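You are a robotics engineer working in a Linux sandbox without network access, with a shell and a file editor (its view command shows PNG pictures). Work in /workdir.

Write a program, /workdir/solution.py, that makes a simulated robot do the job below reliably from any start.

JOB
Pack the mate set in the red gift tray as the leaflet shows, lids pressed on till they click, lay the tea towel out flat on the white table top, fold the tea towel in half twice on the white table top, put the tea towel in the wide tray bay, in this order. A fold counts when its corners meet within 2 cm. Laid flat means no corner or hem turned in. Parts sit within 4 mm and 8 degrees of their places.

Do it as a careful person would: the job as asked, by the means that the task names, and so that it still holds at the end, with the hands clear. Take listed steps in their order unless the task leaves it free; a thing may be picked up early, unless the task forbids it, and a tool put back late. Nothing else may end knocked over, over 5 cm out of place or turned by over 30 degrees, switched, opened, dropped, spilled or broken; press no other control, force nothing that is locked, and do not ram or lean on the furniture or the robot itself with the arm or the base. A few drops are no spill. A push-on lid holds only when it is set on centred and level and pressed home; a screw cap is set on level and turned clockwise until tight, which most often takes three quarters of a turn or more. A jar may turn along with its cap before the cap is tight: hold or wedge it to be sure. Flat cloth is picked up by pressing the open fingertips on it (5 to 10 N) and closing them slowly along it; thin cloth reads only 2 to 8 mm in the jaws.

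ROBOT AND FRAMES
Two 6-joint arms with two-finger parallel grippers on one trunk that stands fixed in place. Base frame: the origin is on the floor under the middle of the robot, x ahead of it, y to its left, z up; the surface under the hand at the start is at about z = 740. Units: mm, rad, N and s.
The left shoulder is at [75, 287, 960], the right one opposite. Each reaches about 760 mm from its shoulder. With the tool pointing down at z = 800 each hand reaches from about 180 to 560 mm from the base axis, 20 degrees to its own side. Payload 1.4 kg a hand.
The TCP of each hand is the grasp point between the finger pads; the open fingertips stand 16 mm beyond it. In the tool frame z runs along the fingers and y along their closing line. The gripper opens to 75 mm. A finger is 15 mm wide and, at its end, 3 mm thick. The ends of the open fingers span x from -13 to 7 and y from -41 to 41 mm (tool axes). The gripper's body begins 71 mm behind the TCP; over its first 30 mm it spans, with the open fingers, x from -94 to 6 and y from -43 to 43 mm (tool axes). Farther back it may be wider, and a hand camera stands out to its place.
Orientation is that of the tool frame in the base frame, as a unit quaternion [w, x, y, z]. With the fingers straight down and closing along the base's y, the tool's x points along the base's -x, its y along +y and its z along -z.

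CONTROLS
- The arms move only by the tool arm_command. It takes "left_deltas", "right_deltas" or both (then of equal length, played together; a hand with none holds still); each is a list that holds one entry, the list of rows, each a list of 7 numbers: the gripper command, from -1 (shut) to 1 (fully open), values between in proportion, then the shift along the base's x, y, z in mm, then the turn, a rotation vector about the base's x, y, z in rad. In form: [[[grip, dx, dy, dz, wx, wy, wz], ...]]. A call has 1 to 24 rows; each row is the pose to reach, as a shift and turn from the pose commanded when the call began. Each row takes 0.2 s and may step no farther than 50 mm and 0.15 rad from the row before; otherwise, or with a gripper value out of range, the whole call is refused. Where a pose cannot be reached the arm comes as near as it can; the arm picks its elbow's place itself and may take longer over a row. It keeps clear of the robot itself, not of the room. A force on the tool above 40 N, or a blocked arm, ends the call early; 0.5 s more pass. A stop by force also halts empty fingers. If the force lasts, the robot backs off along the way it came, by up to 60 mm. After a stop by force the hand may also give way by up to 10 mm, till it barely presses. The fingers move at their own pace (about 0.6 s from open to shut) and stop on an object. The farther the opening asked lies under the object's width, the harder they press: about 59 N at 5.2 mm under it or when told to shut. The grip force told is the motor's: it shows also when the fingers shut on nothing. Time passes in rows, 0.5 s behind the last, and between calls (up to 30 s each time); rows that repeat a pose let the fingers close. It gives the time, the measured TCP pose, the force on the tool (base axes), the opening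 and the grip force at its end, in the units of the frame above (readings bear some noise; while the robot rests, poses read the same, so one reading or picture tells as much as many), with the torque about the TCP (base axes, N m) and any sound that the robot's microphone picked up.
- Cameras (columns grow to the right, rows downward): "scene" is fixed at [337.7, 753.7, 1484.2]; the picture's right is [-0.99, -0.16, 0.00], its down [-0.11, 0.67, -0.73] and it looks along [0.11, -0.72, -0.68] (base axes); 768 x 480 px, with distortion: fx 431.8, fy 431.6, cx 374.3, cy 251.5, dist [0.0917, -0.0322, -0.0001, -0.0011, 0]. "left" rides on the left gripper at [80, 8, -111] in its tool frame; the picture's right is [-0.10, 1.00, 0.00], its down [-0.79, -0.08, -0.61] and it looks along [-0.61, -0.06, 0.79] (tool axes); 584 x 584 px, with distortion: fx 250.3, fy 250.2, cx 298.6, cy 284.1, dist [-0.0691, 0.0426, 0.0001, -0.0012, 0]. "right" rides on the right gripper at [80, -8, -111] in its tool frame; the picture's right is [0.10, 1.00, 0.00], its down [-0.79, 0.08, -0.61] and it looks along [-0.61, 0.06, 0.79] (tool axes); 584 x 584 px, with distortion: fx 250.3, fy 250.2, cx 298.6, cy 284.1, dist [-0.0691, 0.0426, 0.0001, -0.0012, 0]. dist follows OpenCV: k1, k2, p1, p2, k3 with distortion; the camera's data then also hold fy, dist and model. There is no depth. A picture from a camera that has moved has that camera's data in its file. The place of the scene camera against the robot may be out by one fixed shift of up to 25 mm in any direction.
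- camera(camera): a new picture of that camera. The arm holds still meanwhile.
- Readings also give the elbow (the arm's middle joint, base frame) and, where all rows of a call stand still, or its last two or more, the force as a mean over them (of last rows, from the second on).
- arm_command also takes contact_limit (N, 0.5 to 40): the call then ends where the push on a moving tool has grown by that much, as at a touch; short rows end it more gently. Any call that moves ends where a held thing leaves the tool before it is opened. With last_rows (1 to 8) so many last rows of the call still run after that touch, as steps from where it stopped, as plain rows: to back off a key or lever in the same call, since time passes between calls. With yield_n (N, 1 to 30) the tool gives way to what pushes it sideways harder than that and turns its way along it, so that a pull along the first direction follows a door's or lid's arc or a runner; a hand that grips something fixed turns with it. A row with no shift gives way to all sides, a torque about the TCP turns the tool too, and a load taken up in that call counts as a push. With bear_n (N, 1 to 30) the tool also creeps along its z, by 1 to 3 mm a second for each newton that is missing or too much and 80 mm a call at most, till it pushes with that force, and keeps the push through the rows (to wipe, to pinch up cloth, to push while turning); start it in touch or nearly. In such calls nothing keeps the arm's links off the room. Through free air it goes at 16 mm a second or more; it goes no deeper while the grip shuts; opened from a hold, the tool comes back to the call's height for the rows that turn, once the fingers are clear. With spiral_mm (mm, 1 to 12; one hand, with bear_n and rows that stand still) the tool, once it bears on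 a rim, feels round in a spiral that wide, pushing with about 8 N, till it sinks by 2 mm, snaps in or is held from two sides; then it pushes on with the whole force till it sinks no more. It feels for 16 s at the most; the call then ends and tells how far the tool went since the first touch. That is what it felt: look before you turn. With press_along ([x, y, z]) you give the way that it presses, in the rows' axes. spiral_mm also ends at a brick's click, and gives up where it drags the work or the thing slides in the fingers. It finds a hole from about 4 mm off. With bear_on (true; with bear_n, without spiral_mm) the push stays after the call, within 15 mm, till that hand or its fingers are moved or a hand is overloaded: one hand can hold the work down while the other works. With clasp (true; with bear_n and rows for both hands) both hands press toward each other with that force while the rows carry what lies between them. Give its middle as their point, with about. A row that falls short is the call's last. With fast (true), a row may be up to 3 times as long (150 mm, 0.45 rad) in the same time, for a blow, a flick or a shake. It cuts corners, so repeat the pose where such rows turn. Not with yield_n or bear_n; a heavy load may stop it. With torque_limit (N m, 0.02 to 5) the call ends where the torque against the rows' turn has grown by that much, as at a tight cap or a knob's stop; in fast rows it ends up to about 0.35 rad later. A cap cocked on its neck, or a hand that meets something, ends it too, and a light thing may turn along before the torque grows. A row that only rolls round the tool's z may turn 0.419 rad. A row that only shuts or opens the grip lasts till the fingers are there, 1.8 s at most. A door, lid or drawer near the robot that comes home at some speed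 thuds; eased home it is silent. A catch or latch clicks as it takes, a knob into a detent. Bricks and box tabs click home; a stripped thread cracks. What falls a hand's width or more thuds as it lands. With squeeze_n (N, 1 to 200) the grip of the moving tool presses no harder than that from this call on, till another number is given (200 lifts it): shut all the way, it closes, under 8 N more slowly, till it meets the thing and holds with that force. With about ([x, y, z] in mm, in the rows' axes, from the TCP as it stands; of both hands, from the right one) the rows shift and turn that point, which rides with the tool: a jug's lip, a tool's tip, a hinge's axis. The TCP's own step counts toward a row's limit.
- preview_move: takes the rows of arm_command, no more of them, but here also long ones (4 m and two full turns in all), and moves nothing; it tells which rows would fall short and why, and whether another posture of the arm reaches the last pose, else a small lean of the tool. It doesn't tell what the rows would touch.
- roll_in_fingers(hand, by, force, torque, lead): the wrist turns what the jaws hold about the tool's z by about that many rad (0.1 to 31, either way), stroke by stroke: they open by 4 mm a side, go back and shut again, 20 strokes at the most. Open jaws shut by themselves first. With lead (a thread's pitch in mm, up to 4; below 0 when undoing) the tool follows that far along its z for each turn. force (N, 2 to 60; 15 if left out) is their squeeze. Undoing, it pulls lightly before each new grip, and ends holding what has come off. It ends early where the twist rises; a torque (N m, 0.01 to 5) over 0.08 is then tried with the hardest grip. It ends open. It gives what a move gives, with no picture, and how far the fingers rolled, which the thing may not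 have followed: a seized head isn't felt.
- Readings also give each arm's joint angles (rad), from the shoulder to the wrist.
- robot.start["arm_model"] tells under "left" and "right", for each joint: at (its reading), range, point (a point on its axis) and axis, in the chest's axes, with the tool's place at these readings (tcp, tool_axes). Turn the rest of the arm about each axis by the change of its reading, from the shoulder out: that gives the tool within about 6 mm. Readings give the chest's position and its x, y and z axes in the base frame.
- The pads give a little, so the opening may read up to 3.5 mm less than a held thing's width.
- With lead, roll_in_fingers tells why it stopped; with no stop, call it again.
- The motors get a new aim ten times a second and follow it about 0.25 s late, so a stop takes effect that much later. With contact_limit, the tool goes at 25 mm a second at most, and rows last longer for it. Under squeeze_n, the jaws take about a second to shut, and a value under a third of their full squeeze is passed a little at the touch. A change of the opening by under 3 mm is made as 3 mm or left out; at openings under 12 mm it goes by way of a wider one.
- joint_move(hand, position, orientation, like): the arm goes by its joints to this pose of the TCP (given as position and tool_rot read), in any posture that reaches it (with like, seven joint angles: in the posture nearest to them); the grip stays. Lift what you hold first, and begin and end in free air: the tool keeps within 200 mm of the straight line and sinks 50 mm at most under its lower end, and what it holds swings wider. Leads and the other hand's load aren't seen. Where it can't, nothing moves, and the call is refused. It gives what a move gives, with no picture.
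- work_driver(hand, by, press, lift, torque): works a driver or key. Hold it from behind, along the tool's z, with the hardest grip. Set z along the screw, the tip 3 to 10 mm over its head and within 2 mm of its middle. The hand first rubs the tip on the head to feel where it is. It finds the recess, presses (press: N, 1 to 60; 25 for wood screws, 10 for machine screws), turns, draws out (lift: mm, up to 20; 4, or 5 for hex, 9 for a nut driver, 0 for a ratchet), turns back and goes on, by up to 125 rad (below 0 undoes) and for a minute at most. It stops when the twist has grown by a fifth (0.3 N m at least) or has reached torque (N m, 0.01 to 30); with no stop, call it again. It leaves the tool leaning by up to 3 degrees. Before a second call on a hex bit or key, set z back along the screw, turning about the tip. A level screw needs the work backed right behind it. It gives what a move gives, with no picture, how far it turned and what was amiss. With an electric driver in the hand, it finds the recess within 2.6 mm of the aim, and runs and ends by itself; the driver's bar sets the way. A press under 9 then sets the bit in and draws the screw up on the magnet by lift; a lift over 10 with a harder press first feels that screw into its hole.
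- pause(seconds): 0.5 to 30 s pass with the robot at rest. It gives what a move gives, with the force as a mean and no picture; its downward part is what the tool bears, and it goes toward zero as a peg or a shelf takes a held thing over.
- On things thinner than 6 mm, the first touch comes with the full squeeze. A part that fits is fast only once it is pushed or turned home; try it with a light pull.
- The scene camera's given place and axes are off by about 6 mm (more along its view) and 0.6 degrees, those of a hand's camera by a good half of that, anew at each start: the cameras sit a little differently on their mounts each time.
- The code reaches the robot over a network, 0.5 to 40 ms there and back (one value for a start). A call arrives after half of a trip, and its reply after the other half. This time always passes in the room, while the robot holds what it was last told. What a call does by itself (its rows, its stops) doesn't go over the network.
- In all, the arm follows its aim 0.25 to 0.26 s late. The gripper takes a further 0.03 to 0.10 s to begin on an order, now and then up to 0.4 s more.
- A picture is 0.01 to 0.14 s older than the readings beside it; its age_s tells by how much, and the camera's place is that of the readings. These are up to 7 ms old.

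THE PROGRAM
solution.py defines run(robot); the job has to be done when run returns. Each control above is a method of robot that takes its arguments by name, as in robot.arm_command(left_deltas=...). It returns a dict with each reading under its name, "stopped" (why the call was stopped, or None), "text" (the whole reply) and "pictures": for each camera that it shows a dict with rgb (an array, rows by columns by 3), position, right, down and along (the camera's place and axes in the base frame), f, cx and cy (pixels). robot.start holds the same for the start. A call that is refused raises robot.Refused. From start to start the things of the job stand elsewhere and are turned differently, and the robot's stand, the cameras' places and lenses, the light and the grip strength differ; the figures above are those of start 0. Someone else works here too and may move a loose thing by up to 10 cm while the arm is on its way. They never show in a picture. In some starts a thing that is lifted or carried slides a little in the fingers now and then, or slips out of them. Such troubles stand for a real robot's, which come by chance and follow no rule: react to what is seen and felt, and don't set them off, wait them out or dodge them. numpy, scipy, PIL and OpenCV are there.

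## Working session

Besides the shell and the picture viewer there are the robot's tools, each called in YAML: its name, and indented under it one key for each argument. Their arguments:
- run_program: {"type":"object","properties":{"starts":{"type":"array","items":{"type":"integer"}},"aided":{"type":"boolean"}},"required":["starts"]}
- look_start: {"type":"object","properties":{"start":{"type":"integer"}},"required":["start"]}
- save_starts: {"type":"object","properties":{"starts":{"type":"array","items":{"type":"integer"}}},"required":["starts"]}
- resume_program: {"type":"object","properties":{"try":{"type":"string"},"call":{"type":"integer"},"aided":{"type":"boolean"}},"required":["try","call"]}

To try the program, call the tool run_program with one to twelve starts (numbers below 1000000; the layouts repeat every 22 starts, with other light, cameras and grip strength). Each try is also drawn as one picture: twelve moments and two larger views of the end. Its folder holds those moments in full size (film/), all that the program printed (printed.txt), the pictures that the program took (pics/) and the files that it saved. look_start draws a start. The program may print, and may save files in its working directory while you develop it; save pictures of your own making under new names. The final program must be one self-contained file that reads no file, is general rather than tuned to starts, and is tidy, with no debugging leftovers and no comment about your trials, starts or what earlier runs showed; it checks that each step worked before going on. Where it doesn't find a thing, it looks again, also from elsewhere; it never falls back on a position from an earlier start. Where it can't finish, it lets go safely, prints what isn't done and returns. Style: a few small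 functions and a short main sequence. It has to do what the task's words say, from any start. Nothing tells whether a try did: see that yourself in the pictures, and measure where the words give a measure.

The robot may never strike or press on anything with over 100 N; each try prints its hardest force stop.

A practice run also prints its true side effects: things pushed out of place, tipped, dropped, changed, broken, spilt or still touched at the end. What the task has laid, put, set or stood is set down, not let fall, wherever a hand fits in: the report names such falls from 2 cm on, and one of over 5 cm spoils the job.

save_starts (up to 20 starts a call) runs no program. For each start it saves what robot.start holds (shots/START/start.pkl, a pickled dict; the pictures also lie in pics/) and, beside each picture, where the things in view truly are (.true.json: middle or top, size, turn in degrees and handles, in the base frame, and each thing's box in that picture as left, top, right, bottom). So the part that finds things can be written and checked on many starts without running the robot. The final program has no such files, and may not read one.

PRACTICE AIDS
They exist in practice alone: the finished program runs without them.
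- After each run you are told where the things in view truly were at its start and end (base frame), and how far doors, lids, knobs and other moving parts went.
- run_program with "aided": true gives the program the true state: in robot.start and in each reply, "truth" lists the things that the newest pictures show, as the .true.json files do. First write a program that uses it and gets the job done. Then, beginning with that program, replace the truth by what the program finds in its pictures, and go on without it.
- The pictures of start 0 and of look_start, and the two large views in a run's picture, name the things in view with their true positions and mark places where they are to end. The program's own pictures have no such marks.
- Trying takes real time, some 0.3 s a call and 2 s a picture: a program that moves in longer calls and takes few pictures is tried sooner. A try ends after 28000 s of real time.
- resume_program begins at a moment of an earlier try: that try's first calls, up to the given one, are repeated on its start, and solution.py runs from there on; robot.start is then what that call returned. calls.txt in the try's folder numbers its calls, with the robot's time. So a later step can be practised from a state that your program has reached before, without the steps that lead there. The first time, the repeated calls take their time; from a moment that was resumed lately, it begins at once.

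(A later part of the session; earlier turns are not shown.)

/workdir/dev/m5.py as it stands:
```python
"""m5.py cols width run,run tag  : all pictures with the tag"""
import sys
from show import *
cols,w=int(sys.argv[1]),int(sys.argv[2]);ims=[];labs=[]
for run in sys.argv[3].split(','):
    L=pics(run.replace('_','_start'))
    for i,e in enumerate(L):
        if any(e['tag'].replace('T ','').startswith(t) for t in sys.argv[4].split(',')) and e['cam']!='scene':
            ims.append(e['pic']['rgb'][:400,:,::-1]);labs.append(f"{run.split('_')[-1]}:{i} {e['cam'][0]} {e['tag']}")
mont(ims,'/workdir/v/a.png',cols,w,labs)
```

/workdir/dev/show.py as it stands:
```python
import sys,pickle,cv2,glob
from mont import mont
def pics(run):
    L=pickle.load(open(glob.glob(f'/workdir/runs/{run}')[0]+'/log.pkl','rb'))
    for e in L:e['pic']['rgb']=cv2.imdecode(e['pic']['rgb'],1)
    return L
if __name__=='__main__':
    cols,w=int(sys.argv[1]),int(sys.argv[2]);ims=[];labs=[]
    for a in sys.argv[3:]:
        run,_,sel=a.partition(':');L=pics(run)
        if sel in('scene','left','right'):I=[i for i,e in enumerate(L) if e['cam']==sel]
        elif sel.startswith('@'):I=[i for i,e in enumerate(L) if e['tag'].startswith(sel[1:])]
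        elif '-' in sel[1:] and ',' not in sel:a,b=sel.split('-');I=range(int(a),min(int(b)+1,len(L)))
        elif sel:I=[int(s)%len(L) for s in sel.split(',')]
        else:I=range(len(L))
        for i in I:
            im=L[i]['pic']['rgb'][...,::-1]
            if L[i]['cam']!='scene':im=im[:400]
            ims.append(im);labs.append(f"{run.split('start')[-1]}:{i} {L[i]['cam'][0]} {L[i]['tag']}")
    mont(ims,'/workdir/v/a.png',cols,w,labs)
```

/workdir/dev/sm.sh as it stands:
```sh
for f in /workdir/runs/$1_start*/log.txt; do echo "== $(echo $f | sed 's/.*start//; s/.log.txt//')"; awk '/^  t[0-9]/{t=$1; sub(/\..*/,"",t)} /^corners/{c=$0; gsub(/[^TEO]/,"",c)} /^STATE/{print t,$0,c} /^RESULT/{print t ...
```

View /workdir/v/b.png

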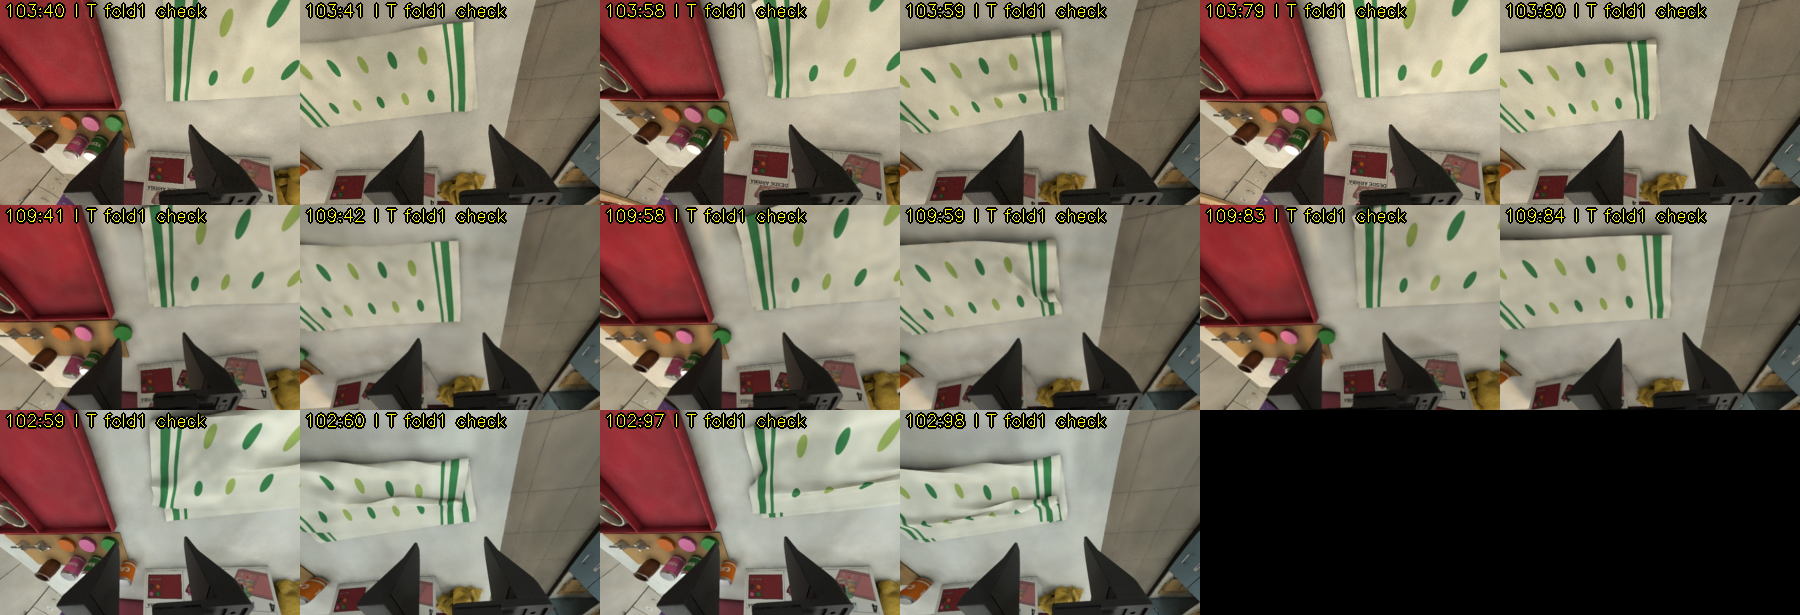

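View /workdir/v/c.png

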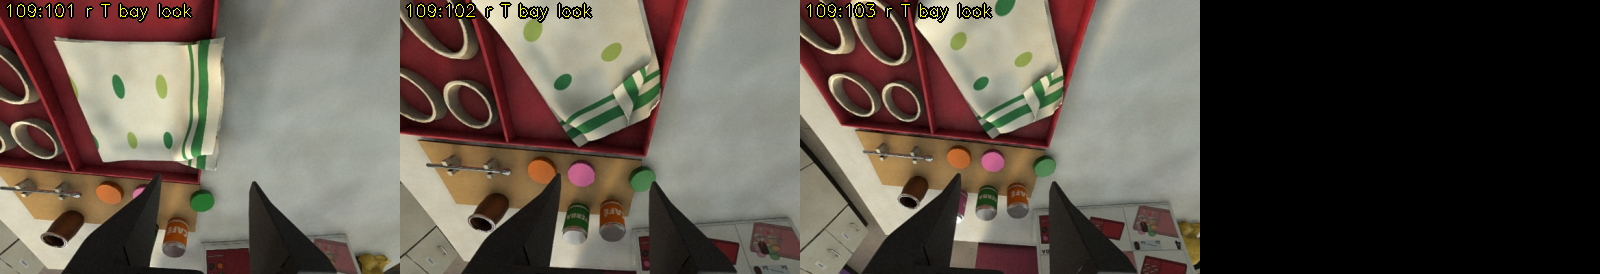

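View /workdir/runs/058_start105/film.png

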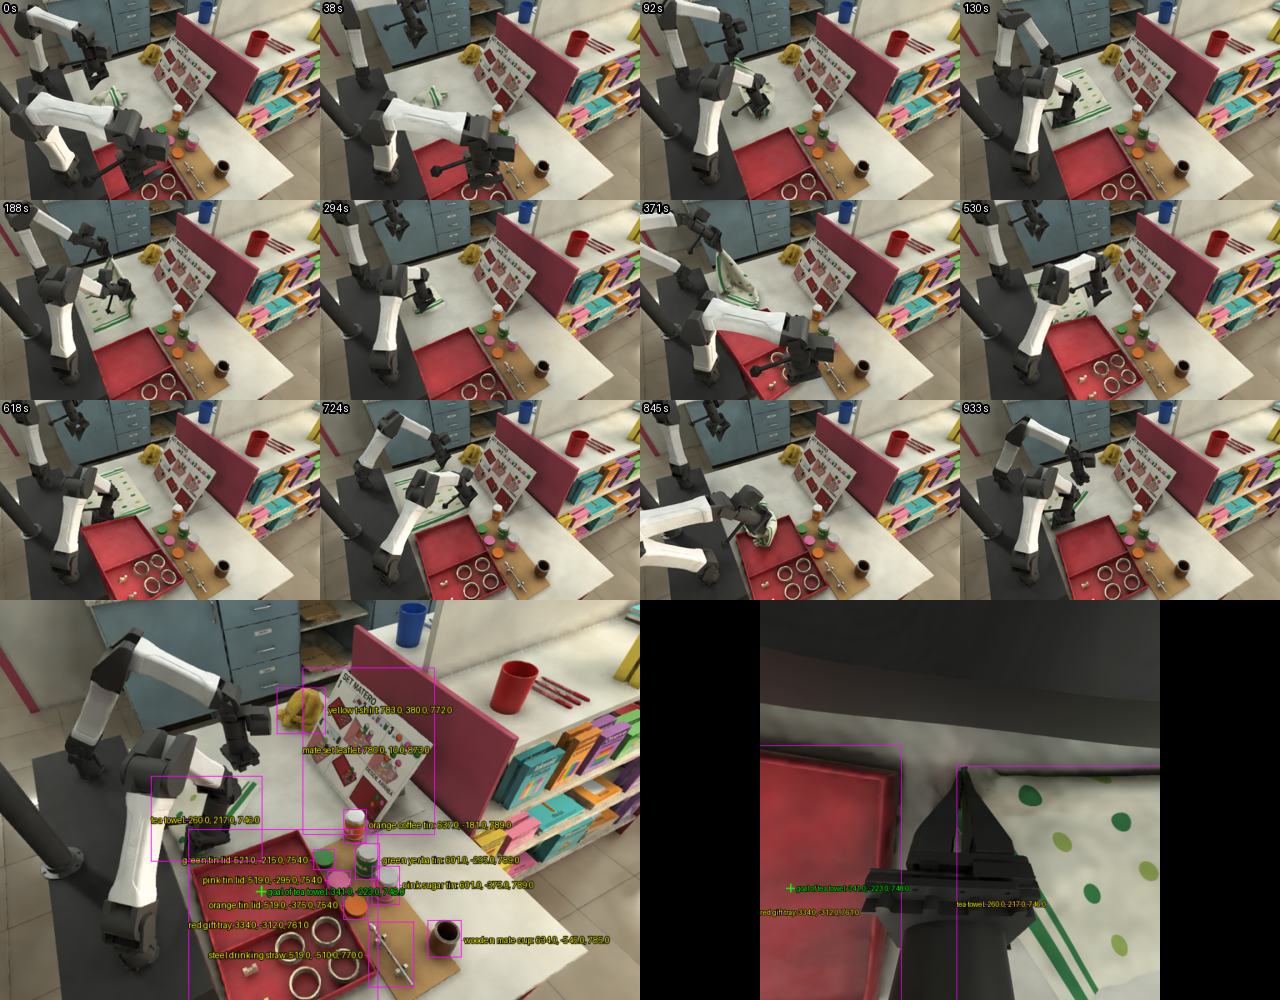

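```bash
cd /workdir; head -3 runs/058_start105/log.txt; grep -vE "^\s*$" runs/058_start105/log.txt | awk '{t=$1; gsub(/[^0-9.]/,"",t); if (t+0>=335 && t+0<=460) print}' | cut -c1-190 | head -50; echo; awk '{t=$1; gsub(/[^0-9.]/,"",t); if (t+0>=830 && t+0<=870) print}' runs/058_start109/log.txt | cut -c1-200; bash dev/sm.sh 058 | grep -E "^==|hems|fold1 |fold2 |judged|bay |place" | awk '/^==/{p=($0~/100|101|106|107|108|111/)} p' | cut -c1-150
```

```text
  t1.6 r2 r n5 [ 260. -340.  990.] e [-0.2  1.3 -1. ] [ 0.2 -0.1  0.3] F [ 1.9 -1.   1.1] op 75.0  
PIC 0 right cal
tray [ 290.1 -395.4  736.1] 452
  t335.1 r819 l n4 [ 270.   20. 1020.] e [ 0.8  0.9 -1.3] [ 0.2  0.  -0.2] F [ 1.9 -2.   1.7] op 74.9  
  t338.1 r823 l n12 [330. 500. 990.] e [-3.7 -0.4  5.2] [-0.1 -0.5  0.2] F [-1.8 -1.3 -0.8] op 74.9  
  t339.0 r824 r n2 [ 330. -500.  990.] e [ 1.8 -0.1 -0.9] [ 0.2 -0.1 -0.1] F [ 2.3 -3.3  0.7] op 50.0  
  t342.3 r827 l n14 [334.1 -35.8 882. ] e [ 3.9 -2.4 -4.7] [-0.  -0.   0.1] F [-3.   4.3 -1.5] op 74.9  
  t343.9 r829 l n4 [431.6 -97.2 882. ] e [-1.1 -2.1  3.3] [ 0.  -0.1 -0.3] F [ 2.5 -2.6  1. ] op 74.9  
  t345.1 r831 l n3 [500.  -87.4 882. ] e [-0.3  8.3 -0.3] [0.8 0.8 0.3] F [-4.9  4.  -0.2] op 74.9  
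  t348.5 r836 l n14 [406.9 -97.9 781. ] e [-2.1 -2.9  7.9] [-0.4 -0.8 -0.1] F [0.4 0.1 0.9] op 42.0  
  t349.4 r841 l n2 [406.9 -97.9 781. ] e [-0.2  2.6 -3.9] [ 0.3  0.2 -0.1] F [-5.2  5.9  0.1] op 42.0  
  t350.3 r844 l n2 [406.9 -97.9 781. ] e [ 1.4 -2.7  6.1] [-0.1 -0.2  0.1] F [-3.4  4.3 -0.3] op 42.0  
  t351.2 r848 l n2 [406.9 -97.9 781. ] e [ 1.5  0.3 -3.1] [-0.2 -0.1 -0.2] F [ 2.3 -2.3 -0.4] op 42.0  
  t353.0 r857 l n6 [406.9 -97.9 758. ] e [-0.2 -1.7 -0.6] [ 0.1 -0.3 -0.1] F [ 1.  -0.3  9.4] op 41.8  
  t356.7 r873 l n14 [406.9 -97.9 757.4] e [-1.5  2.4 -1.2] [ 0.7  0.2 -0.1] F [ 0.2 -0.4 11.9] op 8.6  
  t358.2 r879 l n5 [406.9 -97.9 769.4] e [-1.   0.5 -7.1] [0.2 0.4 0.4] F [ 3.8 -2.9 -2. ] op 7.4  
  t359.1 r882 r n2 [ 330. -500.  990.] e [-1.   1.1 -0.2] [ 0.1 -0.   0.1] F [ 2.2 -1.5  0.9] op 50.0  
  t361.2 r890 l n8 [404.9 -97.4 892.3] e [-2.   1.5 -9.6] [0.9 0.9 0.2] F [ 0.7  0.4 -2. ] op 7.4  
  t366.7 r918 l n32 [ 328.7  -72.6 1210.4] e [ -2.3   2.7 -30.8] [ 5.8  4.4 -0.6] F [ 3.4 -3.5  0. ] op 3.8  
  t368.8 r927 l n32 [ 310.4  -66.9 1344.1] e [  7.9 -15.1  14.4] [-2.8 -2.  -0.3] F [-0.1  0.4 -2.3] op 3.8  
  t370.7 r935 l n7 [317.1 348.5 957.2] e [-4.4  9.2 25.3] [ 0.6 -3.8 -0.3] F [ 0.4 -1.3  1. ] op 3.6 {'fast': True} 
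  t373.7 r947 r n12 [355.  -20.9 962. ] e [-1.5 -0.4 -0.7] [-0.3  0.2  0. ] F [-0.7 -1.2 -2.2] op 74.9  
  t375.1 r952 r n4 [346.   24.4 882. ] e [ 7.6 -0.3  3.8] [-0.1 -0.4  0.1] F [-4.2 -4.6 -0.7] op 74.9  
  t376.2 r956 r n3 [279.6  31.2 882. ] e [-1.9  0.6 -5.4] [-0.1 -0.  -0.1] F [ 3.5  4.8 -0.8] op 74.9  
  t378.0 r962 r n6 [317.9  52.9 781. ] e [ 0.1 -0.4  4.5] [ 0.1 -0.1 -0.3] F [-0.9 -1.   1. ] op 42.0  
  t378.9 r965 r n2 [317.9  52.9 781. ] e [-1.9 -1.1 -2.1] [-0.4  0.4  0.3] F [-1.9 -2.5  0. ] op 42.0  
  t380.7 r971 r n6 [317.9  52.9 758. ] e [ 1.4 -0.   2. ] [ 0.2 -0.5 -0.4] F [1.2 1.2 9.2] op 41.8  
  t390.2 r1002 r n14 [317.9  52.9 759.9] e [ 1.   4.  -0.3] [ 0.4 -0.7  0. ] F [-1.4 -0.4  9.4] op 2.9  
  t391.7 r1007 r n5 [317.9  52.9 771.9] e [1.7 3.4 1.1] [ 0.9 -0.6 -0. ] F [ 3.   2.4 -0.8] op 2.7  
  t395.3 r1020 l n15 [316.8 358.4 776. ] e [-2.6  1.3 -5.1] [0.4 0.1 0.4] F [-0.4  0.   2.1] op 3.6  
  t396.8 r1025 l n4 [314.1 359.7 770.9] e [-1.6  0.2 -1.6] [ 0.1  0.5 -0. ] F [-1.1  0.3  1.2] op 49.8  
  t398.9 r1032 l n8 [312.5 359.9 899.3] e [2.9 0.1 0.1] [ 0.  0. -0.] F [-0.6  1.2 -1.5] op 49.8  
  t400.4 r1037 l n5 [330. 500. 990.] e [-1.8  1.8  0.8] [-0.3 -0.  -0. ] F [-1.8 -1.4 -1.7] op 49.8  
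  t402.5 r1043 r n8 [319.6  56.3 903.1] e [ 1.3 -1.2 -3.3] [-0.1  0.2 -0. ] F [-0.8  0.6 -1.8] op 2.7  
  t408.0 r1062 r n26 [ 311.6  144.3 1344.1] e [-0.6  5.8 -5.7] [-0.9  1.1  0.5] F [ 0.2  0.1 -0.6] op 2.7  
  t408.9 r1065 r n26 [ 311.6  144.3 1344.1] e [-1.4 -2.3  3.1] [ 0.3 -0.6  0.1] F [0.8 1.3 2.1] op 2.7  
  t410.8 r1072 r n7 [ 317.1 -271.2  957.2] e [-3.4 -6.6  9.8] [-0.4 -1.3 -0.6] F [0.2 0.8 1. ] op 2.7 {'fast': True} 
  t413.4 r1083 l n10 [355.   99.1 962. ] e [-1.4 -4.9  1.9] [-0.1 -0.3 -0.2] F [-3.6  2.5 -2.7] op 74.7  
  t414.8 r1088 l n4 [419.  136.5 882. ] e [1.8 4.1 1.2] [-0.2 -0.4  0.3] F [-1.1  0.8  0.6] op 74.7  
  t415.9 r1093 l n3 [475.7 137.  882. ] e [-2.1  0.8  0.4] [ 0.2  0.5 -0.2] F [-6.3  1.9 -1.5] op 74.7  
  t417.1 r1098 l n3 [451.9  77.5 882. ] e [ 2.8 -5.   0.2] [-0.2 -0.1  0.1] F [-4.2  2.2 -0.5] op 74.7  
  t418.3 r1103 l n3 [476.4 137.4 882. ] e [ 0.2  1.1 -5. ] [ 0.4  0.4 -0.1] F [ 5.3 -1.7  0.6] op 74.7  
  t421.5 r1113 l n13 [384.3 111.3 781. ] e [-0.  -0.6  5.4] [-0.4  0.   0.1] F [0.4 0.2 1.1] op 41.6  
  t422.4 r1116 l n2 [384.3 111.3 781. ] e [-1.3  1.3 -0.6] [ 0.1 -0.1 -0.2] F [-0.1 -0.6  0.8] op 41.6  
  t424.1 r1122 l n6 [384.3 111.3 758. ] e [-0.2 -0.1 -2.5] [-0.3  0.1  0.5] F [ 0.5 -2.   7.2] op 41.6  
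  t433.1 r1148 l n14 [384.3 111.3 755.5] e [-1.3 -1.  -0.1] [-0.4  0.5  0.1] F [-1.4  0.6  8.5] op 10.1  
  t434.6 r1153 l n5 [384.3 111.3 767.5] e [-1.5 -0.4 -3.5] [-0.2  0.5 -0. ] F [-0.6  0.5 -1.4] op 10.1  
  t436.7 r1161 r n8 [ 313.7 -277.8 1097. ] e [ 1.4  5.3 -7.4] [0.4 0.6 0.7] F [-2.3 -1.5 -2.4] op 2.7  
  t436.7 r1161 l n8 [382.9 110.8 894. ] e [ 1.1  0.5 -2.2] [ 0.3  0.4 -0.5] F [-0.6  0.6 -1. ] op 10.1  
  t439.5 r1171 r n11 [404.3 -27.2 976.8] e [-2.5 -1.9  3. ] [-0.4 -0.5  0.3] F [-4.7 -2.8 -2.2] op 2.7  
  t439.5 r1171 l n11 [400.  385.4 976. ] e [-1.8  0.   0.5] [ 0.3 -0.2  0.1] F [-2.4 -0.3 -1.2] op 9.5  
  t440.4 r1173 r n2 [404.3 -27.2 976.8] e [ 0.9  0.6 -0.3] [-0.   0.1  0.1] F [-3.3 -2.1 -2.4] op 2.7  
  t440.4 r1173 l n2 [400.  405.4 976. ] e [ 0.8 -1.6  0.7] [-0.8 -0.2 -0.1] F [-2.5 -1.9 -1.4] op 9.5  

  t832.6 r2224 l n23 [ 318.7 -311.5  816.2] e [-0.1  3.1 -6.4] [ 1.5  0.2 -0.6] F [0.  1.2 1.1] op 3.5  
  t834.8 r2233 l n6 [ 318.6 -308.4  809.8] e [-0.3 -3.4 -1.1] [-0.9 -0.3 -0.2] F [-0.7  1.8  0.8] op 40.3  
  t836.8 r2234 l n7 [ 318.5 -268.2  869.7] e [-0.2 -4.2 11.9] [-1.  -0.2 -0. ] F [ 0.3 -5.1 -0.5] op 40.3  
  t840.3 r2236 l n15 [ 311.7 -120.8  962.2] e [-0.5  1.4 -7. ] [ 0.4  0.6 -0.3] F [ 0.2 -0.1 -0.3] op 40.3  
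  t845.0 r2240 l n21 [330. 500. 990.] e [ 0.1 -3.9  4.3] [ 0.7 -0.4  0. ] F [-1.6 -2.5 -1.7] op 40.3  
  t847.7 r2242 r n11 [ 351.5 -171.1  952. ] e [-3.5 -1.7 -0.8] [0.1 0.  0.1] F [-1.8 -0.3 -0.6] op 74.9  
  t851.1 r2246 r n14 [ 338.  -267.1  788. ] e [2.  0.3 1.7] [-0.3 -0.5 -0.2] F [-0.1 -0.5  1.2] op 55.7  
  t852.6 r2250 r n5 [ 338.  -267.1  762. ] e [-0.3  2.5 -1.7] [0.8 0.3 0.2] F [-0.7  0.5  6.7] op 55.7  
  t856.8 r2269 r n18 [ 313.5 -301.5  760.3] e [20.5  0.1  2.1] [-0.3 -4.3  0.5] F [3.5 0.6 6.8] op 55.7  
  t857.9 r2275 r n3 [ 308.7 -298.   760.3] e [19.5 -2.   2. ] [-0.4 -4.1  0.2] F [ 3.4 -0.4  4.7] op 55.7  
  t859.0 r2279 r n3 [ 305.8 -299.2  760.3] e [22.  -1.9  1.6] [-0.4 -4.3 -0. ] F [3.1 0.4 9.1] op 55.7  
  t860.4 r2285 r n4 [ 327.8 -301.1  762. ] e [2.2 0.8 1. ] [ 0.1 -0.5 -0.1] F [-0.1  0.   2.4] op 55.7  
  t862.5 r2289 r n8 [ 330.  -300.3  893. ] e [-0.6 -0.2 -2.1] [-0.  0. -0.] F [-0.7  0.4 -1.1] op 55.7  
  t864.4 r2291 r n7 [ 413.5 -253.1  952. ] e [ 0.2 -0.6  2.2] [ 0.3 -0.1 -0.1] F [-4.4 -1.4 -0.9] op 74.9  
  t865.6 r2294 r n3 [ 381.4 -276.9 1012. ] e [ 1.3  0.3 -1. ] [-0.3 -0.3  0.3] F [2.1 0.3 1.3] op 74.9  
  t867.6 r2297 r n7 [ 330. -500.  990.] e [-0.2  4.  -0.5] [ 0.5  0.1 -0. ] F [-3.   2.  -2.2] op 74.9  
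  t869.1 r2299 l n5 [ 280.  330. 1020.] e [1.4 1.4 1.1] [-0.3 -0.   0.2] F [2.2 0.5 1.6] op 74.9  
== 100
t271 hems 442 430 [[393,386],[402,-20],[445,-69],[448,398]]
t298 fold1 [[2.0],[0.0]] 03:[-1,-1,3] 12:[4,1,3] 32:[5,476,0] max 476
t339 fold2 [1.0,2.0,6.0] 03:[2,-2,-3] 12:[4,2,1] 32:[1,1,6] max 6 769.0
t339 judged 1 6
t397 bay [-6.3 17.5] -95 room -22 03:[-3,0,-3] 12:[-4,-2,0] 32:[-3,-3,7] max 8 803.0
t412 bay [ 9.7 -7.6] -161 room -11 03:[-1,4,-4] 12:[0,2,2] 32:[4,-3,7] max 9 796.0
t422 bay [ 2.2 -4.8] -176 room 16 03:[0,6,-3] 12:[1,1,2] 32:[4,-7,7] max 11 779.0
t422 place [[110,85,5],[107,87,3],[106,86,1],[110,79,8]]
== 101
t224 hems 447 439 [[393,351],[404,-22],[452,-74],[457,389]]
t251 fold1 [[0.0],[6.0]] 03:[-9,-1,3] 12:[-1,0,3] 32:[7,478,0] max 478
t292 fold2 [0.0,0.0,13.0] 03:[-6,-4,-1] 12:[-1,-1,2] 32:[-1,-18,1] max 23 770.0
t292 judged 1 14
t349 bay [24.5 43.9] -81 room -54 03:[6,0,-5] 12:[-1,-3,2] 32:[-6,11,3] max 15 785.0
t367 bay [8.1 6.3] -165 room -1 03:[0,-2,-1] 12:[0,-1,2] 32:[16,1,1] max 16 765.0
t377 bay [ 3.8 -0.2] -177 room 22 03:[-1,-2,-1] 12:[0,-1,2] 32:[16,-2,1] max 16 765.0
t377 place [[113,88,1],[98,91,3],[98,92,1],[114,90,2]]
== 106
t286 hems 432 401 [[389,364],[401,-19],[436,-56],[407,410]]
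t315 fold1 [[7.0],[7.0]] 03:[2,0,7] 12:[6,3,4] 32:[-17,476,0] max 476
t370 fold2 [5.0,7.0,13.0] 03:[8,-3,-3] 12:[5,4,4] 32:[-1,7,10] max 12 768.0
t370 judged 4 14
t427 bay [13.8 13.9] -95 room -19 03:[-6,4,-2] 12:[-5,-3,1] 32:[-2,-9,4] max 10 792.0
t441 bay [13.3 -7.4] -169 room 2 03:[0,8,-4] 12:[1,2,4] 32:[0,-8,11] max 14 776.0
t452 bay [ 3.3 -2.6] -180 room 26 03:[2,8,-3] 12:[1,2,4] 32:[-2,-7,10] max 12 770.0
t452 place [[118,84,8],[119,85,5],[118,83,1],[116,76,11]]
== 107
t270 hems 435 435 [[393,358],[407,-25],[436,-71],[451,396]]
t297 fold1 [[0.0],[4.0]] 03:[-4,-3,3] 12:[3,0,4] 32:[5,475,0] max 475
t340 fold2 [1.0,1.0,9.0] 03:[-1,-2,-2] 12:[3,0,4] 32:[0,-1,9] max 9 767.0
t340 judged 3 9
t396 bay [ 5.7 13.4] -92 room -14 03:[-1,-1,-5] 12:[-3,-2,1] 32:[-2,0,15] max 15 790.0
t412 bay [ 2.4 -7.9] -168 room 0 03:[1,4,-3] 12:[0,1,3] 32:[6,-5,9] max 12 782.0
t422 bay [-1.3 -0.4] -178 room 25 03:[2,3,-3] 12:[-1,1,3] 32:[4,-6,9] max 12 773.0
t422 place [[111,84,7],[104,88,4],[105,87,1],[109,81,10]]
== 108
t332 hems 463 442 [[397,392],[412,-26],[476,-59],[459,411]]
t360 fold1 [[4.0],[4.0]] 03:[5,-7,6] 12:[-5,-6,4] 32:[-20,476,0] max 482
t400 fold2 [3.0,0.0,6.0] 03:[5,5,-4] 12:[-4,-7,1] 32:[-3,-6,6] max 9 768.0
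t400 judged 0 6
t456 bay [29.8 48.8] -86 room -53 03:[-5,-7,-4] 12:[3,-2,15] 32:[1,-6,25] max 26 788.0
t472 bay [8.8 9.2] -173 room 8 03:[-6,8,-4] 12:[-1,-8,2] 32:[-1,-13,6] max 14 771.0
t482 bay [2.2 1.5] -179 room 27 03:[-6,9,-4] 12:[-3,-7,2] 32:[-3,-13,6] max 15 771.0
t482 place [[114,84,3],[120,81,3],[123,88,1],[120,75,7]]
== 111
t423 hems 456 417 [[391,423],[402,19],[460,-11],[432,460]]
t451 fold1 [[0.0],[0.0]] 03:[1,-3,2] 12:[-4,-1,7] 32:[-29,461,1] max 463
t501 fold2 [1.0,7.0,10.0] 03:[9,0,-5] 12:[-4,0,8] 32:[-7,7,10] max 14 769.0
t501 judged 0 10
t570 bay [21.5 33.4] -94 room -36 03:[-6,7,-1] 12:[-1,13,15] 32:[2,5,33] max 34 797.0
t587 bay [3.9 8.6] -151 room -23 03:[-3,4,6] 12:[0,0,5] 32:[1,-5,1] max 8 788.0
t597 bay [-0.4  2.5] -179 room 24 03:[2,10,-1] 12:[2,1,6] 32:[-1,-12,9] max 15 773.0
t597 place [[118,85,9],[119,88,7],[117,87,1],[116,75,10]]
```

```bash
cd /workdir; awk '{t=$1; gsub(/[^0-9.]/,"",t); if ($1 ~ /^t[0-9]/) cur=t+0; if (cur>=440 && cur<=535) print}' runs/058_start105/log.txt | cut -c1-150 | grep -vE "^PIC" | head -70; grep -n "stopped\|STOP\|stop" runs/058_start105/log.txt | head; grep -n "^def \|^class \|    def " src/pack.py; sed -n 1,60p src/pack.py
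```

```text
  t440.4 r1173 r n2 [404.3 -27.2 976.8] e [ 0.9  0.6 -0.3] [-0.   0.1  0.1] F [-3.3 -2.1 -2.4] op 2.7  
  t440.4 r1173 l n2 [400.  405.4 976. ] e [ 0.8 -1.6  0.7] [-0.8 -0.2 -0.1] F [-2.5 -1.9 -1.4] op 9.5  
stretch 430 428
  t441.3 r1177 r n2 [404.3 -27.2 976.8] e [0.9 1.7 0.7] [ 0.1 -0.  -0. ] F [-0.4 -0.4 -0.5] op 2.7  
  t441.3 r1177 l n2 [400.  425.4 976. ] e [0.3 0.7 1.4] [ 0.1 -0.1  0.1] F [-3.2 -1.7 -2.6] op 9.5  
stretch 450 449
  t442.2 r1180 r n2 [404.3 -27.2 976.8] e [ 0.7  0.6 -1.4] [ 0.1 -0.  -0. ] F [3.2 2.9 0.8] op 2.7  
  t442.2 r1180 l n2 [400.  445.4 976. ] e [ 0.5 -1.3 -0.9] [-0.   0.  -0.3] F [-3.1 -2.2 -2. ] op 3.0  
stretch 470 468
  t443.1 r1184 r n2 [404.3 -27.2 976.8] e [0.3 1.3 2.4] [ 0.2 -0.1  0.2] F [-0.8  0.2 -1.6] op 2.7  
  t443.1 r1184 l n2 [400.  465.4 976. ] e [-1.2 -0.6 -1.3] [-0.1  0.4  0. ] F [-1.3 -0.1  0. ] op 3.0  
stretch 490 488
  t444.3 r1189 r n2 [404.3 -27.2 976.8] e [2.6 3.  0.6] [ 0.5 -0.6 -0.5] F [3.7 3.1 0.9] op 2.9  
  t444.3 r1189 l n2 [400.  485.4 976. ] e [ 0.3 -2.5  0.5] [-0.4  0.1  0. ] F [ 0.3 -2.4 -0.5] op 3.0  
stretch 510 505
  t445.2 r1192 r n2 [404.3 -27.2 976.8] e [-2.6  3.1 -1.7] [1.1 0.7 0.6] F [3.5 4.2 0.3] op 2.9  
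  t445.2 r1192 l n2 [403.  504.9 976.1] e [-0.6 -2.4 -1. ] [-0.7  0.3 -0.3] F [ 0.4 -2.7 -1. ] op 3.0  
stretch 530 525
  t446.1 r1195 r n2 [404.3 -27.2 976.8] e [-0.9  6.9  2.9] [ 1.4 -0.   0.2] F [-2.4  0.2 -1.7] op 3.0  
  t446.1 r1195 l n2 [403.  524.9 976.1] e [-2.8 -7.4 -0.3] [-1.2  0.4  0.1] F [-5.6 -7.3 -1.9] op 3.0  
stretch 550 535
  t451.5 r1216 r n25 [ 541.1  -30.6 1036.3] e [-4.2  2.8 -2. ] [-0.5  0.5  0.6] F [-1.6  1.3  0. ] op 3.0  
  t451.5 r1216 l n25 [ 542.8  500.9 1037.1] e [ 5.8  3.1 -3.5] [-0.3 -0.9  0.1] F [-2.6 -4.1 -2. ] op 3.0  
  t452.4 r1219 r n25 [ 541.1  -30.6 1036.3] e [ 2.2  0.5 -0.7] [ 0.1 -0.  -0. ] F [-6.7 -2.1 -4.4] op 3.0  
  t452.4 r1219 l n25 [ 542.8  500.9 1037.1] e [-0.9 -0.1 -2.5] [ 0.   0.8 -0.4] F [7.4 1.5 2.1] op 3.0  
  t454.6 r1229 r n8 [235.3 -23.6 789.2] e [7.7 3.5 1.9] [ 1.6 -2.8 -0.1] F [-0.6  1.6  1.3] op 2.9 {'fast': True} 
  t454.6 r1229 l n8 [232.7 506.3 788.5] e [-4.3  1.3  6.7] [ 0.5 -0.6  0.3] F [-1.2 -2.8  0.4] op 3.0 {'fast': True} 
  t456.1 r1234 r n5 [218.1 -25.  765.5] e [13.7  9.6 20. ] [ 2.  -2.6  1.7] F [ 4.7  5.2 15.6] op 2.9  
  t456.1 r1234 l n5 [218.  504.4 764. ] e [1.1 2.  0.2] [ 0.6 -0.3  0.1] F [ 1.1 -1.5  1.5] op 3.0  
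  t457.2 r1240 r n3 [218.1 -25.  765.5] e [12.6  9.6 19.4] [ 2.3 -2.3  1.2] F [ 5.9  7.1 26.7] op 2.7  
  t457.2 r1240 l n3 [218.  504.4 764. ] e [ 0.7  1.  -0.4] [ 0.3 -0.5 -0.1] F [-0.6 -2.3  1. ] op 3.0  
  t458.4 r1245 r n3 [218.1 -25.  765.5] e [15.4 13.9 21.8] [ 3.4 -2.8  1.3] F [3.8 2.7 5.8] op 2.9  stopped in row 3 (right hand): the force on the to
  t458.4 r1245 l n3 [218.  504.4 764. ] e [-0.6 -2.3  0.5] [-0.7  0.3  0.4] F [-0.6  0.   0.5] op 3.0  stopped in row 3 (right hand): the force on the
    >> ['stopped in row 3 (right hand): the force on the tool passed its limit at 40 N (the readings are from after the']
RESULT lay near 529
  t465.0 r1268 l n4 [217.4 502.1 764.5] e [-0.1  0.1  0.1] [-0.  -0.  -0.1] F [ 0.2 -1.4 -0.3] op 50.0  
  t467.3 r1277 l n9 [279.8 502.2 894.6] e [ 0.8  1.1 -0.8] [ 0.5 -0.7  0.1] F [-0.2  0.9 -1.5] op 50.0  
  t469.3 r1285 l n7 [465. 330. 962.] e [ 1.2 -0.6 -0.1] [ 0.3  0.3 -0.2] F [-4.9  0.  -2.6] op 75.0  
  t470.6 r1292 l n4 [456.7 278.6 882. ] e [-3.7  4.6 -4.7] [-0.2  1.3  0. ] F [ 0.9  0.6 -1. ] op 75.0  
take_end left True [434.8 281.8 744. ] 0 -43 44
  t473.5 r1304 l n11 [381.8 301.3 776. ] e [ 0.9 -1.5  8.2] [-0.5 -1.2  0.5] F [0.6 0.1 1. ] op 12.9  
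  t474.4 r1307 l n2 [381.8 301.3 776. ] e [-0.6 -1.3 -1.9] [-0.3  0.2 -0.5] F [-1.  -0.6  0.2] op 12.9  
  t477.6 r1320 l n13 [434.8 281.8 758. ] e [ 0.3 -0.1 -3.3] [-0.6  0.3  0.1] F [ 1.5 -0.5  5.5] op 43.9  
floor [-1.3]
  t482.5 r1340 l n14 [434.8 281.8 754.7] e [-0.5 -2.  -0.6] [-0.7  0.4  0.1] F [1.3 0.7 9.6] op 2.3  
  t484.0 r1347 l n5 [434.8 281.8 766.7] e [-0.6 -0.5 -1.1] [-0.3  0.7 -0.2] F [-1.3  0.3 -1.3] op 2.3  
held [(2.3, 53.3)]
  t486.1 r1356 r n8 [278.2 -12.5 917.1] e [ 2.  -3.6 -4.3] [-1.2  0.4 -0.5] F [-0.6  0.8 -1. ] op 2.7  
  t486.1 r1356 l n8 [434.2 281.3 895.7] e [ 1.1 -0.2 -2.2] [-0.1  0.1 -0.1] F [-0.6  0.6 -0.8] op 2.3  
  t488.5 r1365 r n9 [404.3 -27.2 976.8] e [-2.8  0.7  0.6] [ 0.4 -0.   0.4] F [-3.3 -0.4 -1.4] op 2.7  
  t488.5 r1365 l n9 [400.  282.8 976. ] e [ 1.7  1.4 -0.4] [-0.2 -0.2 -0.3] F [-1.4  0.2 -2. ] op 2.3  
stretch 308 308
  t489.4 r1369 r n2 [404.3 -27.2 976.8] e [-0.5 -1.2  0.9] [-0.2  0.1 -0.2] F [-3.5 -2.9 -2.2] op 2.7  
  t489.4 r1369 l n2 [400.  302.8 976. ] e [-1.7 -0.8 -0.5] [-0.   0.1 -0.1] F [ 2.1 -0.1  1. ] op 2.3  
stretch 328 328
  t490.3 r1373 r n2 [404.3 -27.2 976.8] e [ 1.   2.  -3.8] [ 0.2 -0.3  0.3] F [2.  0.8 0.8] op 2.7  
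  t490.3 r1373 l n2 [400.  322.8 976. ] e [0.2 0.2 2.1] [ 0.  -0.5  0. ] F [-3.  -0.2 -2. ] op 2.3  
stretch 348 346
  t491.2 r1377 r n2 [404.3 -27.2 976.8] e [ 0.6 -0.3  0.7] [-0.1  0.1 -0.3] F [-3.5 -1.7 -2. ] op 2.7  
  t491.2 r1377 l n2 [400.  342.8 976. ] e [ 0.5 -0.3 -0.4] [-0.   0.2 -0.2] F [-5.2 -1.3 -2.2] op 2.3  
stretch 368 368
  t492.1 r1380 r n2 [404.3 -27.2 976.8] e [0.4 5.1 1.1] [ 0.9 -0.4  0.5] F [1.9 1.7 0.1] op 2.9  
  t492.1 r1380 l n2 [400.  362.8 976. ] e [ 1.8 -5.1  0.1] [-0.8  0.3 -0.1] F [-2.1 -1.8 -0.5] op 2.3  
stretch 388 377
  t497.4 r1397 r n23 [ 538.2  -32.3 1104.8] e [-3.1 -0.5  0.2] [-0.3  0.9  0.3] F [0.3 0.6 1.5] op 2.7  
  t497.4 r1397 l n23 [ 540.3  345.  1107. ] e [-2.4 -0.2  1.3] [-0.7 -0.1  0.2] F [ 3.  -0.3  2.4] op 2.3  
  t499.5 r1406 r n8 [235.3 -23.6 797.2] e [3.2 1.2 4.5] [ 0.6 -1.6 -0.1] F [-1.6 -0.3  1.8] op 2.7 {'fast': True} 
  t499.5 r1406 l n8 [235.2 347.2 797.2] e [0.1 3.  1.4] [ 0.5 -0.4 -0.2] F [-1.5 -1.3  0. ] op 2.3 {'fast': True} 
  t500.9 r1414 r n4 [218.1 -25.  767.5] e [13.   9.7 21.8] [ 2.  -2.8  0.5] F [ 2.3  3.7 15.1] op 2.7  
  t500.9 r1414 l n4 [218.1 346.1 767.5] e [ 0.5  3.6 -1.4] [ 0.5  0.  -0.4] F [0.3 0.2 1.3] op 2.3  
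155:  t177.0 r420 l n15 [546.3 364.6 753.6] e [-0.5 -2.1  1.6] [-0.8  0.4 -0. ] F [0.9 0.1 1.7] op 19.2  stopped in row 6 (left hand): the held thing left the tool; the commanded pose is now the measured one
156:    >> ['stopped in row 6 (left hand): the held thing left the tool; the commanded pose is now the measured one']
411:  t458.4 r1245 r n3 [218.1 -25.  765.5] e [15.4 13.9 21.8] [ 3.4 -2.8  1.3] F [3.8 2.7 5.8] op 2.9  stopped in row 3 (right hand): the force on the tool passed its limit at 40 N (the readings are from after the stop); the commanded pose is now the measured one
412:  t458.4 r1245 l n3 [218.  504.4 764. ] e [-0.6 -2.3  0.5] [-0.7  0.3  0.4] F [-0.6  0.   0.5] op 3.0  stopped in row 3 (right hand): the force on the tool passed its limit at 40 N (the readings are from after the stop); the commanded pose is now the measured one
413:    >> ['stopped in row 3 (right hand): the force on the tool passed its limit at 40 N (the readings are from after the']
457:  t503.8 r1426 r n2 [218.1 -25.  767.5] e [12.3 10.7 23.9] [ 2.  -1.6  0.6] F [2.8 2.1 5.7] op 2.7  stopped in row 2 (right hand): the force on the tool passed its limit at 43 N (the readings are from after the stop); the commanded pose is now the measured one
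458:  t503.8 r1426 l n2 [218.1 346.1 767.5] e [1.2 0.5 0.6] [-0.  -0.3 -0.5] F [ 1.1 -0.7 -0.6] op 2.3  stopped in row 2 (right hand): the force on the tool passed its limit at 43 N (the readings are from after the stop); the commanded pose is now the measured one
459:    >> ["right hand out of reach, approached as far as the arm can: row 1 (row 1: the arm would meet the robot's body; ", 'stopped in row 2 (right hand): the force on the tool passed its limit at 43 N (the readings are from after the']
823:  t891.9 r2556 l n27 [417.3 136.2 831. ] e [10.1  3.3  5. ] [-0.1  0.  15.9] F [-2.2  1.6 -0.3] op 12.5  stopped in row 23 (left hand): the arm was blocked (arm near the other arm); the commanded pose is now the measured one
824:    >> ['left hand out of reach, approached as far as the arm can: row 23 (row 23: the arm would meet the other arm; sh', 'stopped in row 23 (left hand): the arm was blocked (arm near the other arm); the commanded pose is now the mea']
17:class Bench:
20:    def __init__(self, left, right, tray):
25:    def tray_edge(self):
30:    def right_edge(self):
35:    def late(self):
38:    def doubt(self, reason):
44:    def tops(self, *left_out):
47:    def seat(self, key, tray=None):
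50:    def look_for(self, view, keys):
59:    def survey(self, keys):
67:    def tray_in(self, view):
79:    def place_tray(self, pose):
83:    def find_tray_again(self):
92:def clearance(pose, tops):
100:def handiest(arm, poses, tops):
102:    def cost(pose):
113:def rise(arm, height):
118:def cross_to(arm, goal, tops, hanging):
127:def grip_on(point, frame):
131:def come_over(bench, key):
152:def take(bench, key):
174:def holds(arm):
178:def in_hand(view, key, held, least):
186:def way_in(kind, seat, forward_way):
200:def lead_in(arm, rows, pushes, feel):
213:def put_in(bench, key, held):
220:    def rows_for(tray):
253:def let_go(arm, gap):
258:def press_lid(bench, key):
271:def pack_part(bench, key):
304:def rolled(bench, straw, held):
310:def find_straw(bench):
319:def take_straw(bench, straw):
337:def lay_straw(bench, held):
362:def pack_straw(bench):


# ---------------------------------------------------------------- packing the set

PARTS = [(kind, colour) for kind in ("tin", "lid") for colour in ("green", "pink", "orange")] + [("cup", "cup")]
PATIENCE = 1200.0  # seconds; after that a doubtful step is reported instead of being done again
PAD = np.array([-3.0, 0.0, 10.0])
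GRIP_HEIGHTS = {"tin": 56, "cup": 47, "lid": 11}
SEAT_HEIGHTS = {"tin": TRAY_FLOOR, "cup": TRAY_FLOOR, "lid": TRAY_FLOOR + 78}
PLAY_IN_HAND = {"tin": [3, 3, 2, 2, 2, 0], "cup": [2, 2, 1, 1, 1, 0], "lid": [2, 2, 1, 0, 0, 0]}
STRAW_SEAT = np.array([-90.0, -122.6, 29.0]), about(2, np.pi / 2)
STRAW_GRIP = np.array([-3.0, 0, 8]), np.diag([1.0, -1, -1])
SURVEY_LOOKS = [(130, 90, 230, -10, 32), (130, -100, 230, 10, 32), (90, 0, 290, 0, 25), (150, 190, 230, -20, 35),
                (150, -200, 230, 20, 35), (-40, -20, 280, 0, 8)]


class Bench:
    """The arms, and what is known about the table, the tray and the parts of the set."""

    def __init__(self, left, right, tray):
        self.left, self.right, self.tray, self.poses, self.packed = left, right, tray, {}, []
        self.table_edge = None

    @property
    def tray_edge(self):
        """The y of the tray's left side. The towel is worked on between there and the table's left edge."""
        return placed(self.tray, TRAY_CORNERS)[:, 1].max()

    @property
    def right_edge(self):
        """The y at which the right end of the spread towel is to lie."""
        return max(self.tray_edge + 50, -70)

    @property
    def late(self):
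        return max(self.left.time, self.right.time) > PATIENCE

    def doubt(self, reason):
        """Gives up the present try, unless it is too late for another."""
        if not self.late:
            raise Trouble(reason)
        print(f"In doubt: {reason}.")

    def tops(self, *left_out):
        return np.reshape([placed(pose, HEIGHTS[key[0]] * UP) for key, pose in self.poses.items() if key not in left_out], (-1, 3))

    def seat(self, key, tray=None):
        return joined(tray or self.tray, (at(RINGS[key[1]], SEAT_HEIGHTS[key[0]]), np.eye(3)))

    def look_for(self, view, keys):
        """Notes where these parts are now, as far as the picture shows them. Returns those that it shows."""
        seen = {key: spot(view, *key, *((self.poses[key][0], 130) if key in self.poses else (self.tray[0] + [200, 0, 0], 380)))
                for key in keys}
        say('look_for', {k: p and p[0] for k, p in seen.items()})  #D
        seen = {key: pose for key, pose in seen.items() if pose}
        self.poses.update(seen)
        return list(seen)

    def survey(self, keys):
        """Looks from one place after another until these parts are found."""
```

```bash
cd /workdir/dev; python3 m5.py 6 300 058_105 "drawn,lay near,T drag"
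```

```text
Traceback (most recent call last):
  File "/workdir/dev/m5.py", line 10, in <module>
    mont(ims,'/workdir/v/a.png',cols,w,labs)
    ~~~~^^^^^^^^^^^^^^^^^^^^^^^^^^^^^^^^^^^^
  File "/workdir/dev/mont.py", line 7, in mont
    H=max(i.shape[0] for i in ims);W=max(i.shape[1] for i in ims)
ValueError: max() iterable argument is empty
```

View /workdir/v/a.png

```text
The path /workdir/v/a.png does not exist. Please provide a valid path.
```

```bash
cd /workdir/dev; python3 m5.py 4 450 058_102,058_106 "fold1 aim"; grep -n "def lower_hem" -A32 ../src/towel.py
```

```text
158:def lower_hem(view, tip, side):
159-    """The x of the lower layer's hem, whose stripe shows on the outer side of the fingertips; or None."""
160-    points = view.ground(pixels_of(greens(view)), CLOTH) - tip
161-    points = points[(np.abs(points[:, 0] - 30) < 90) & (np.abs(points[:, 1] * side - 24) < 26)]
162-    return tip[0] + ahead if len(points) > 40 and (ahead := np.percentile(points[:, 0], 99)) > 5 else None
```

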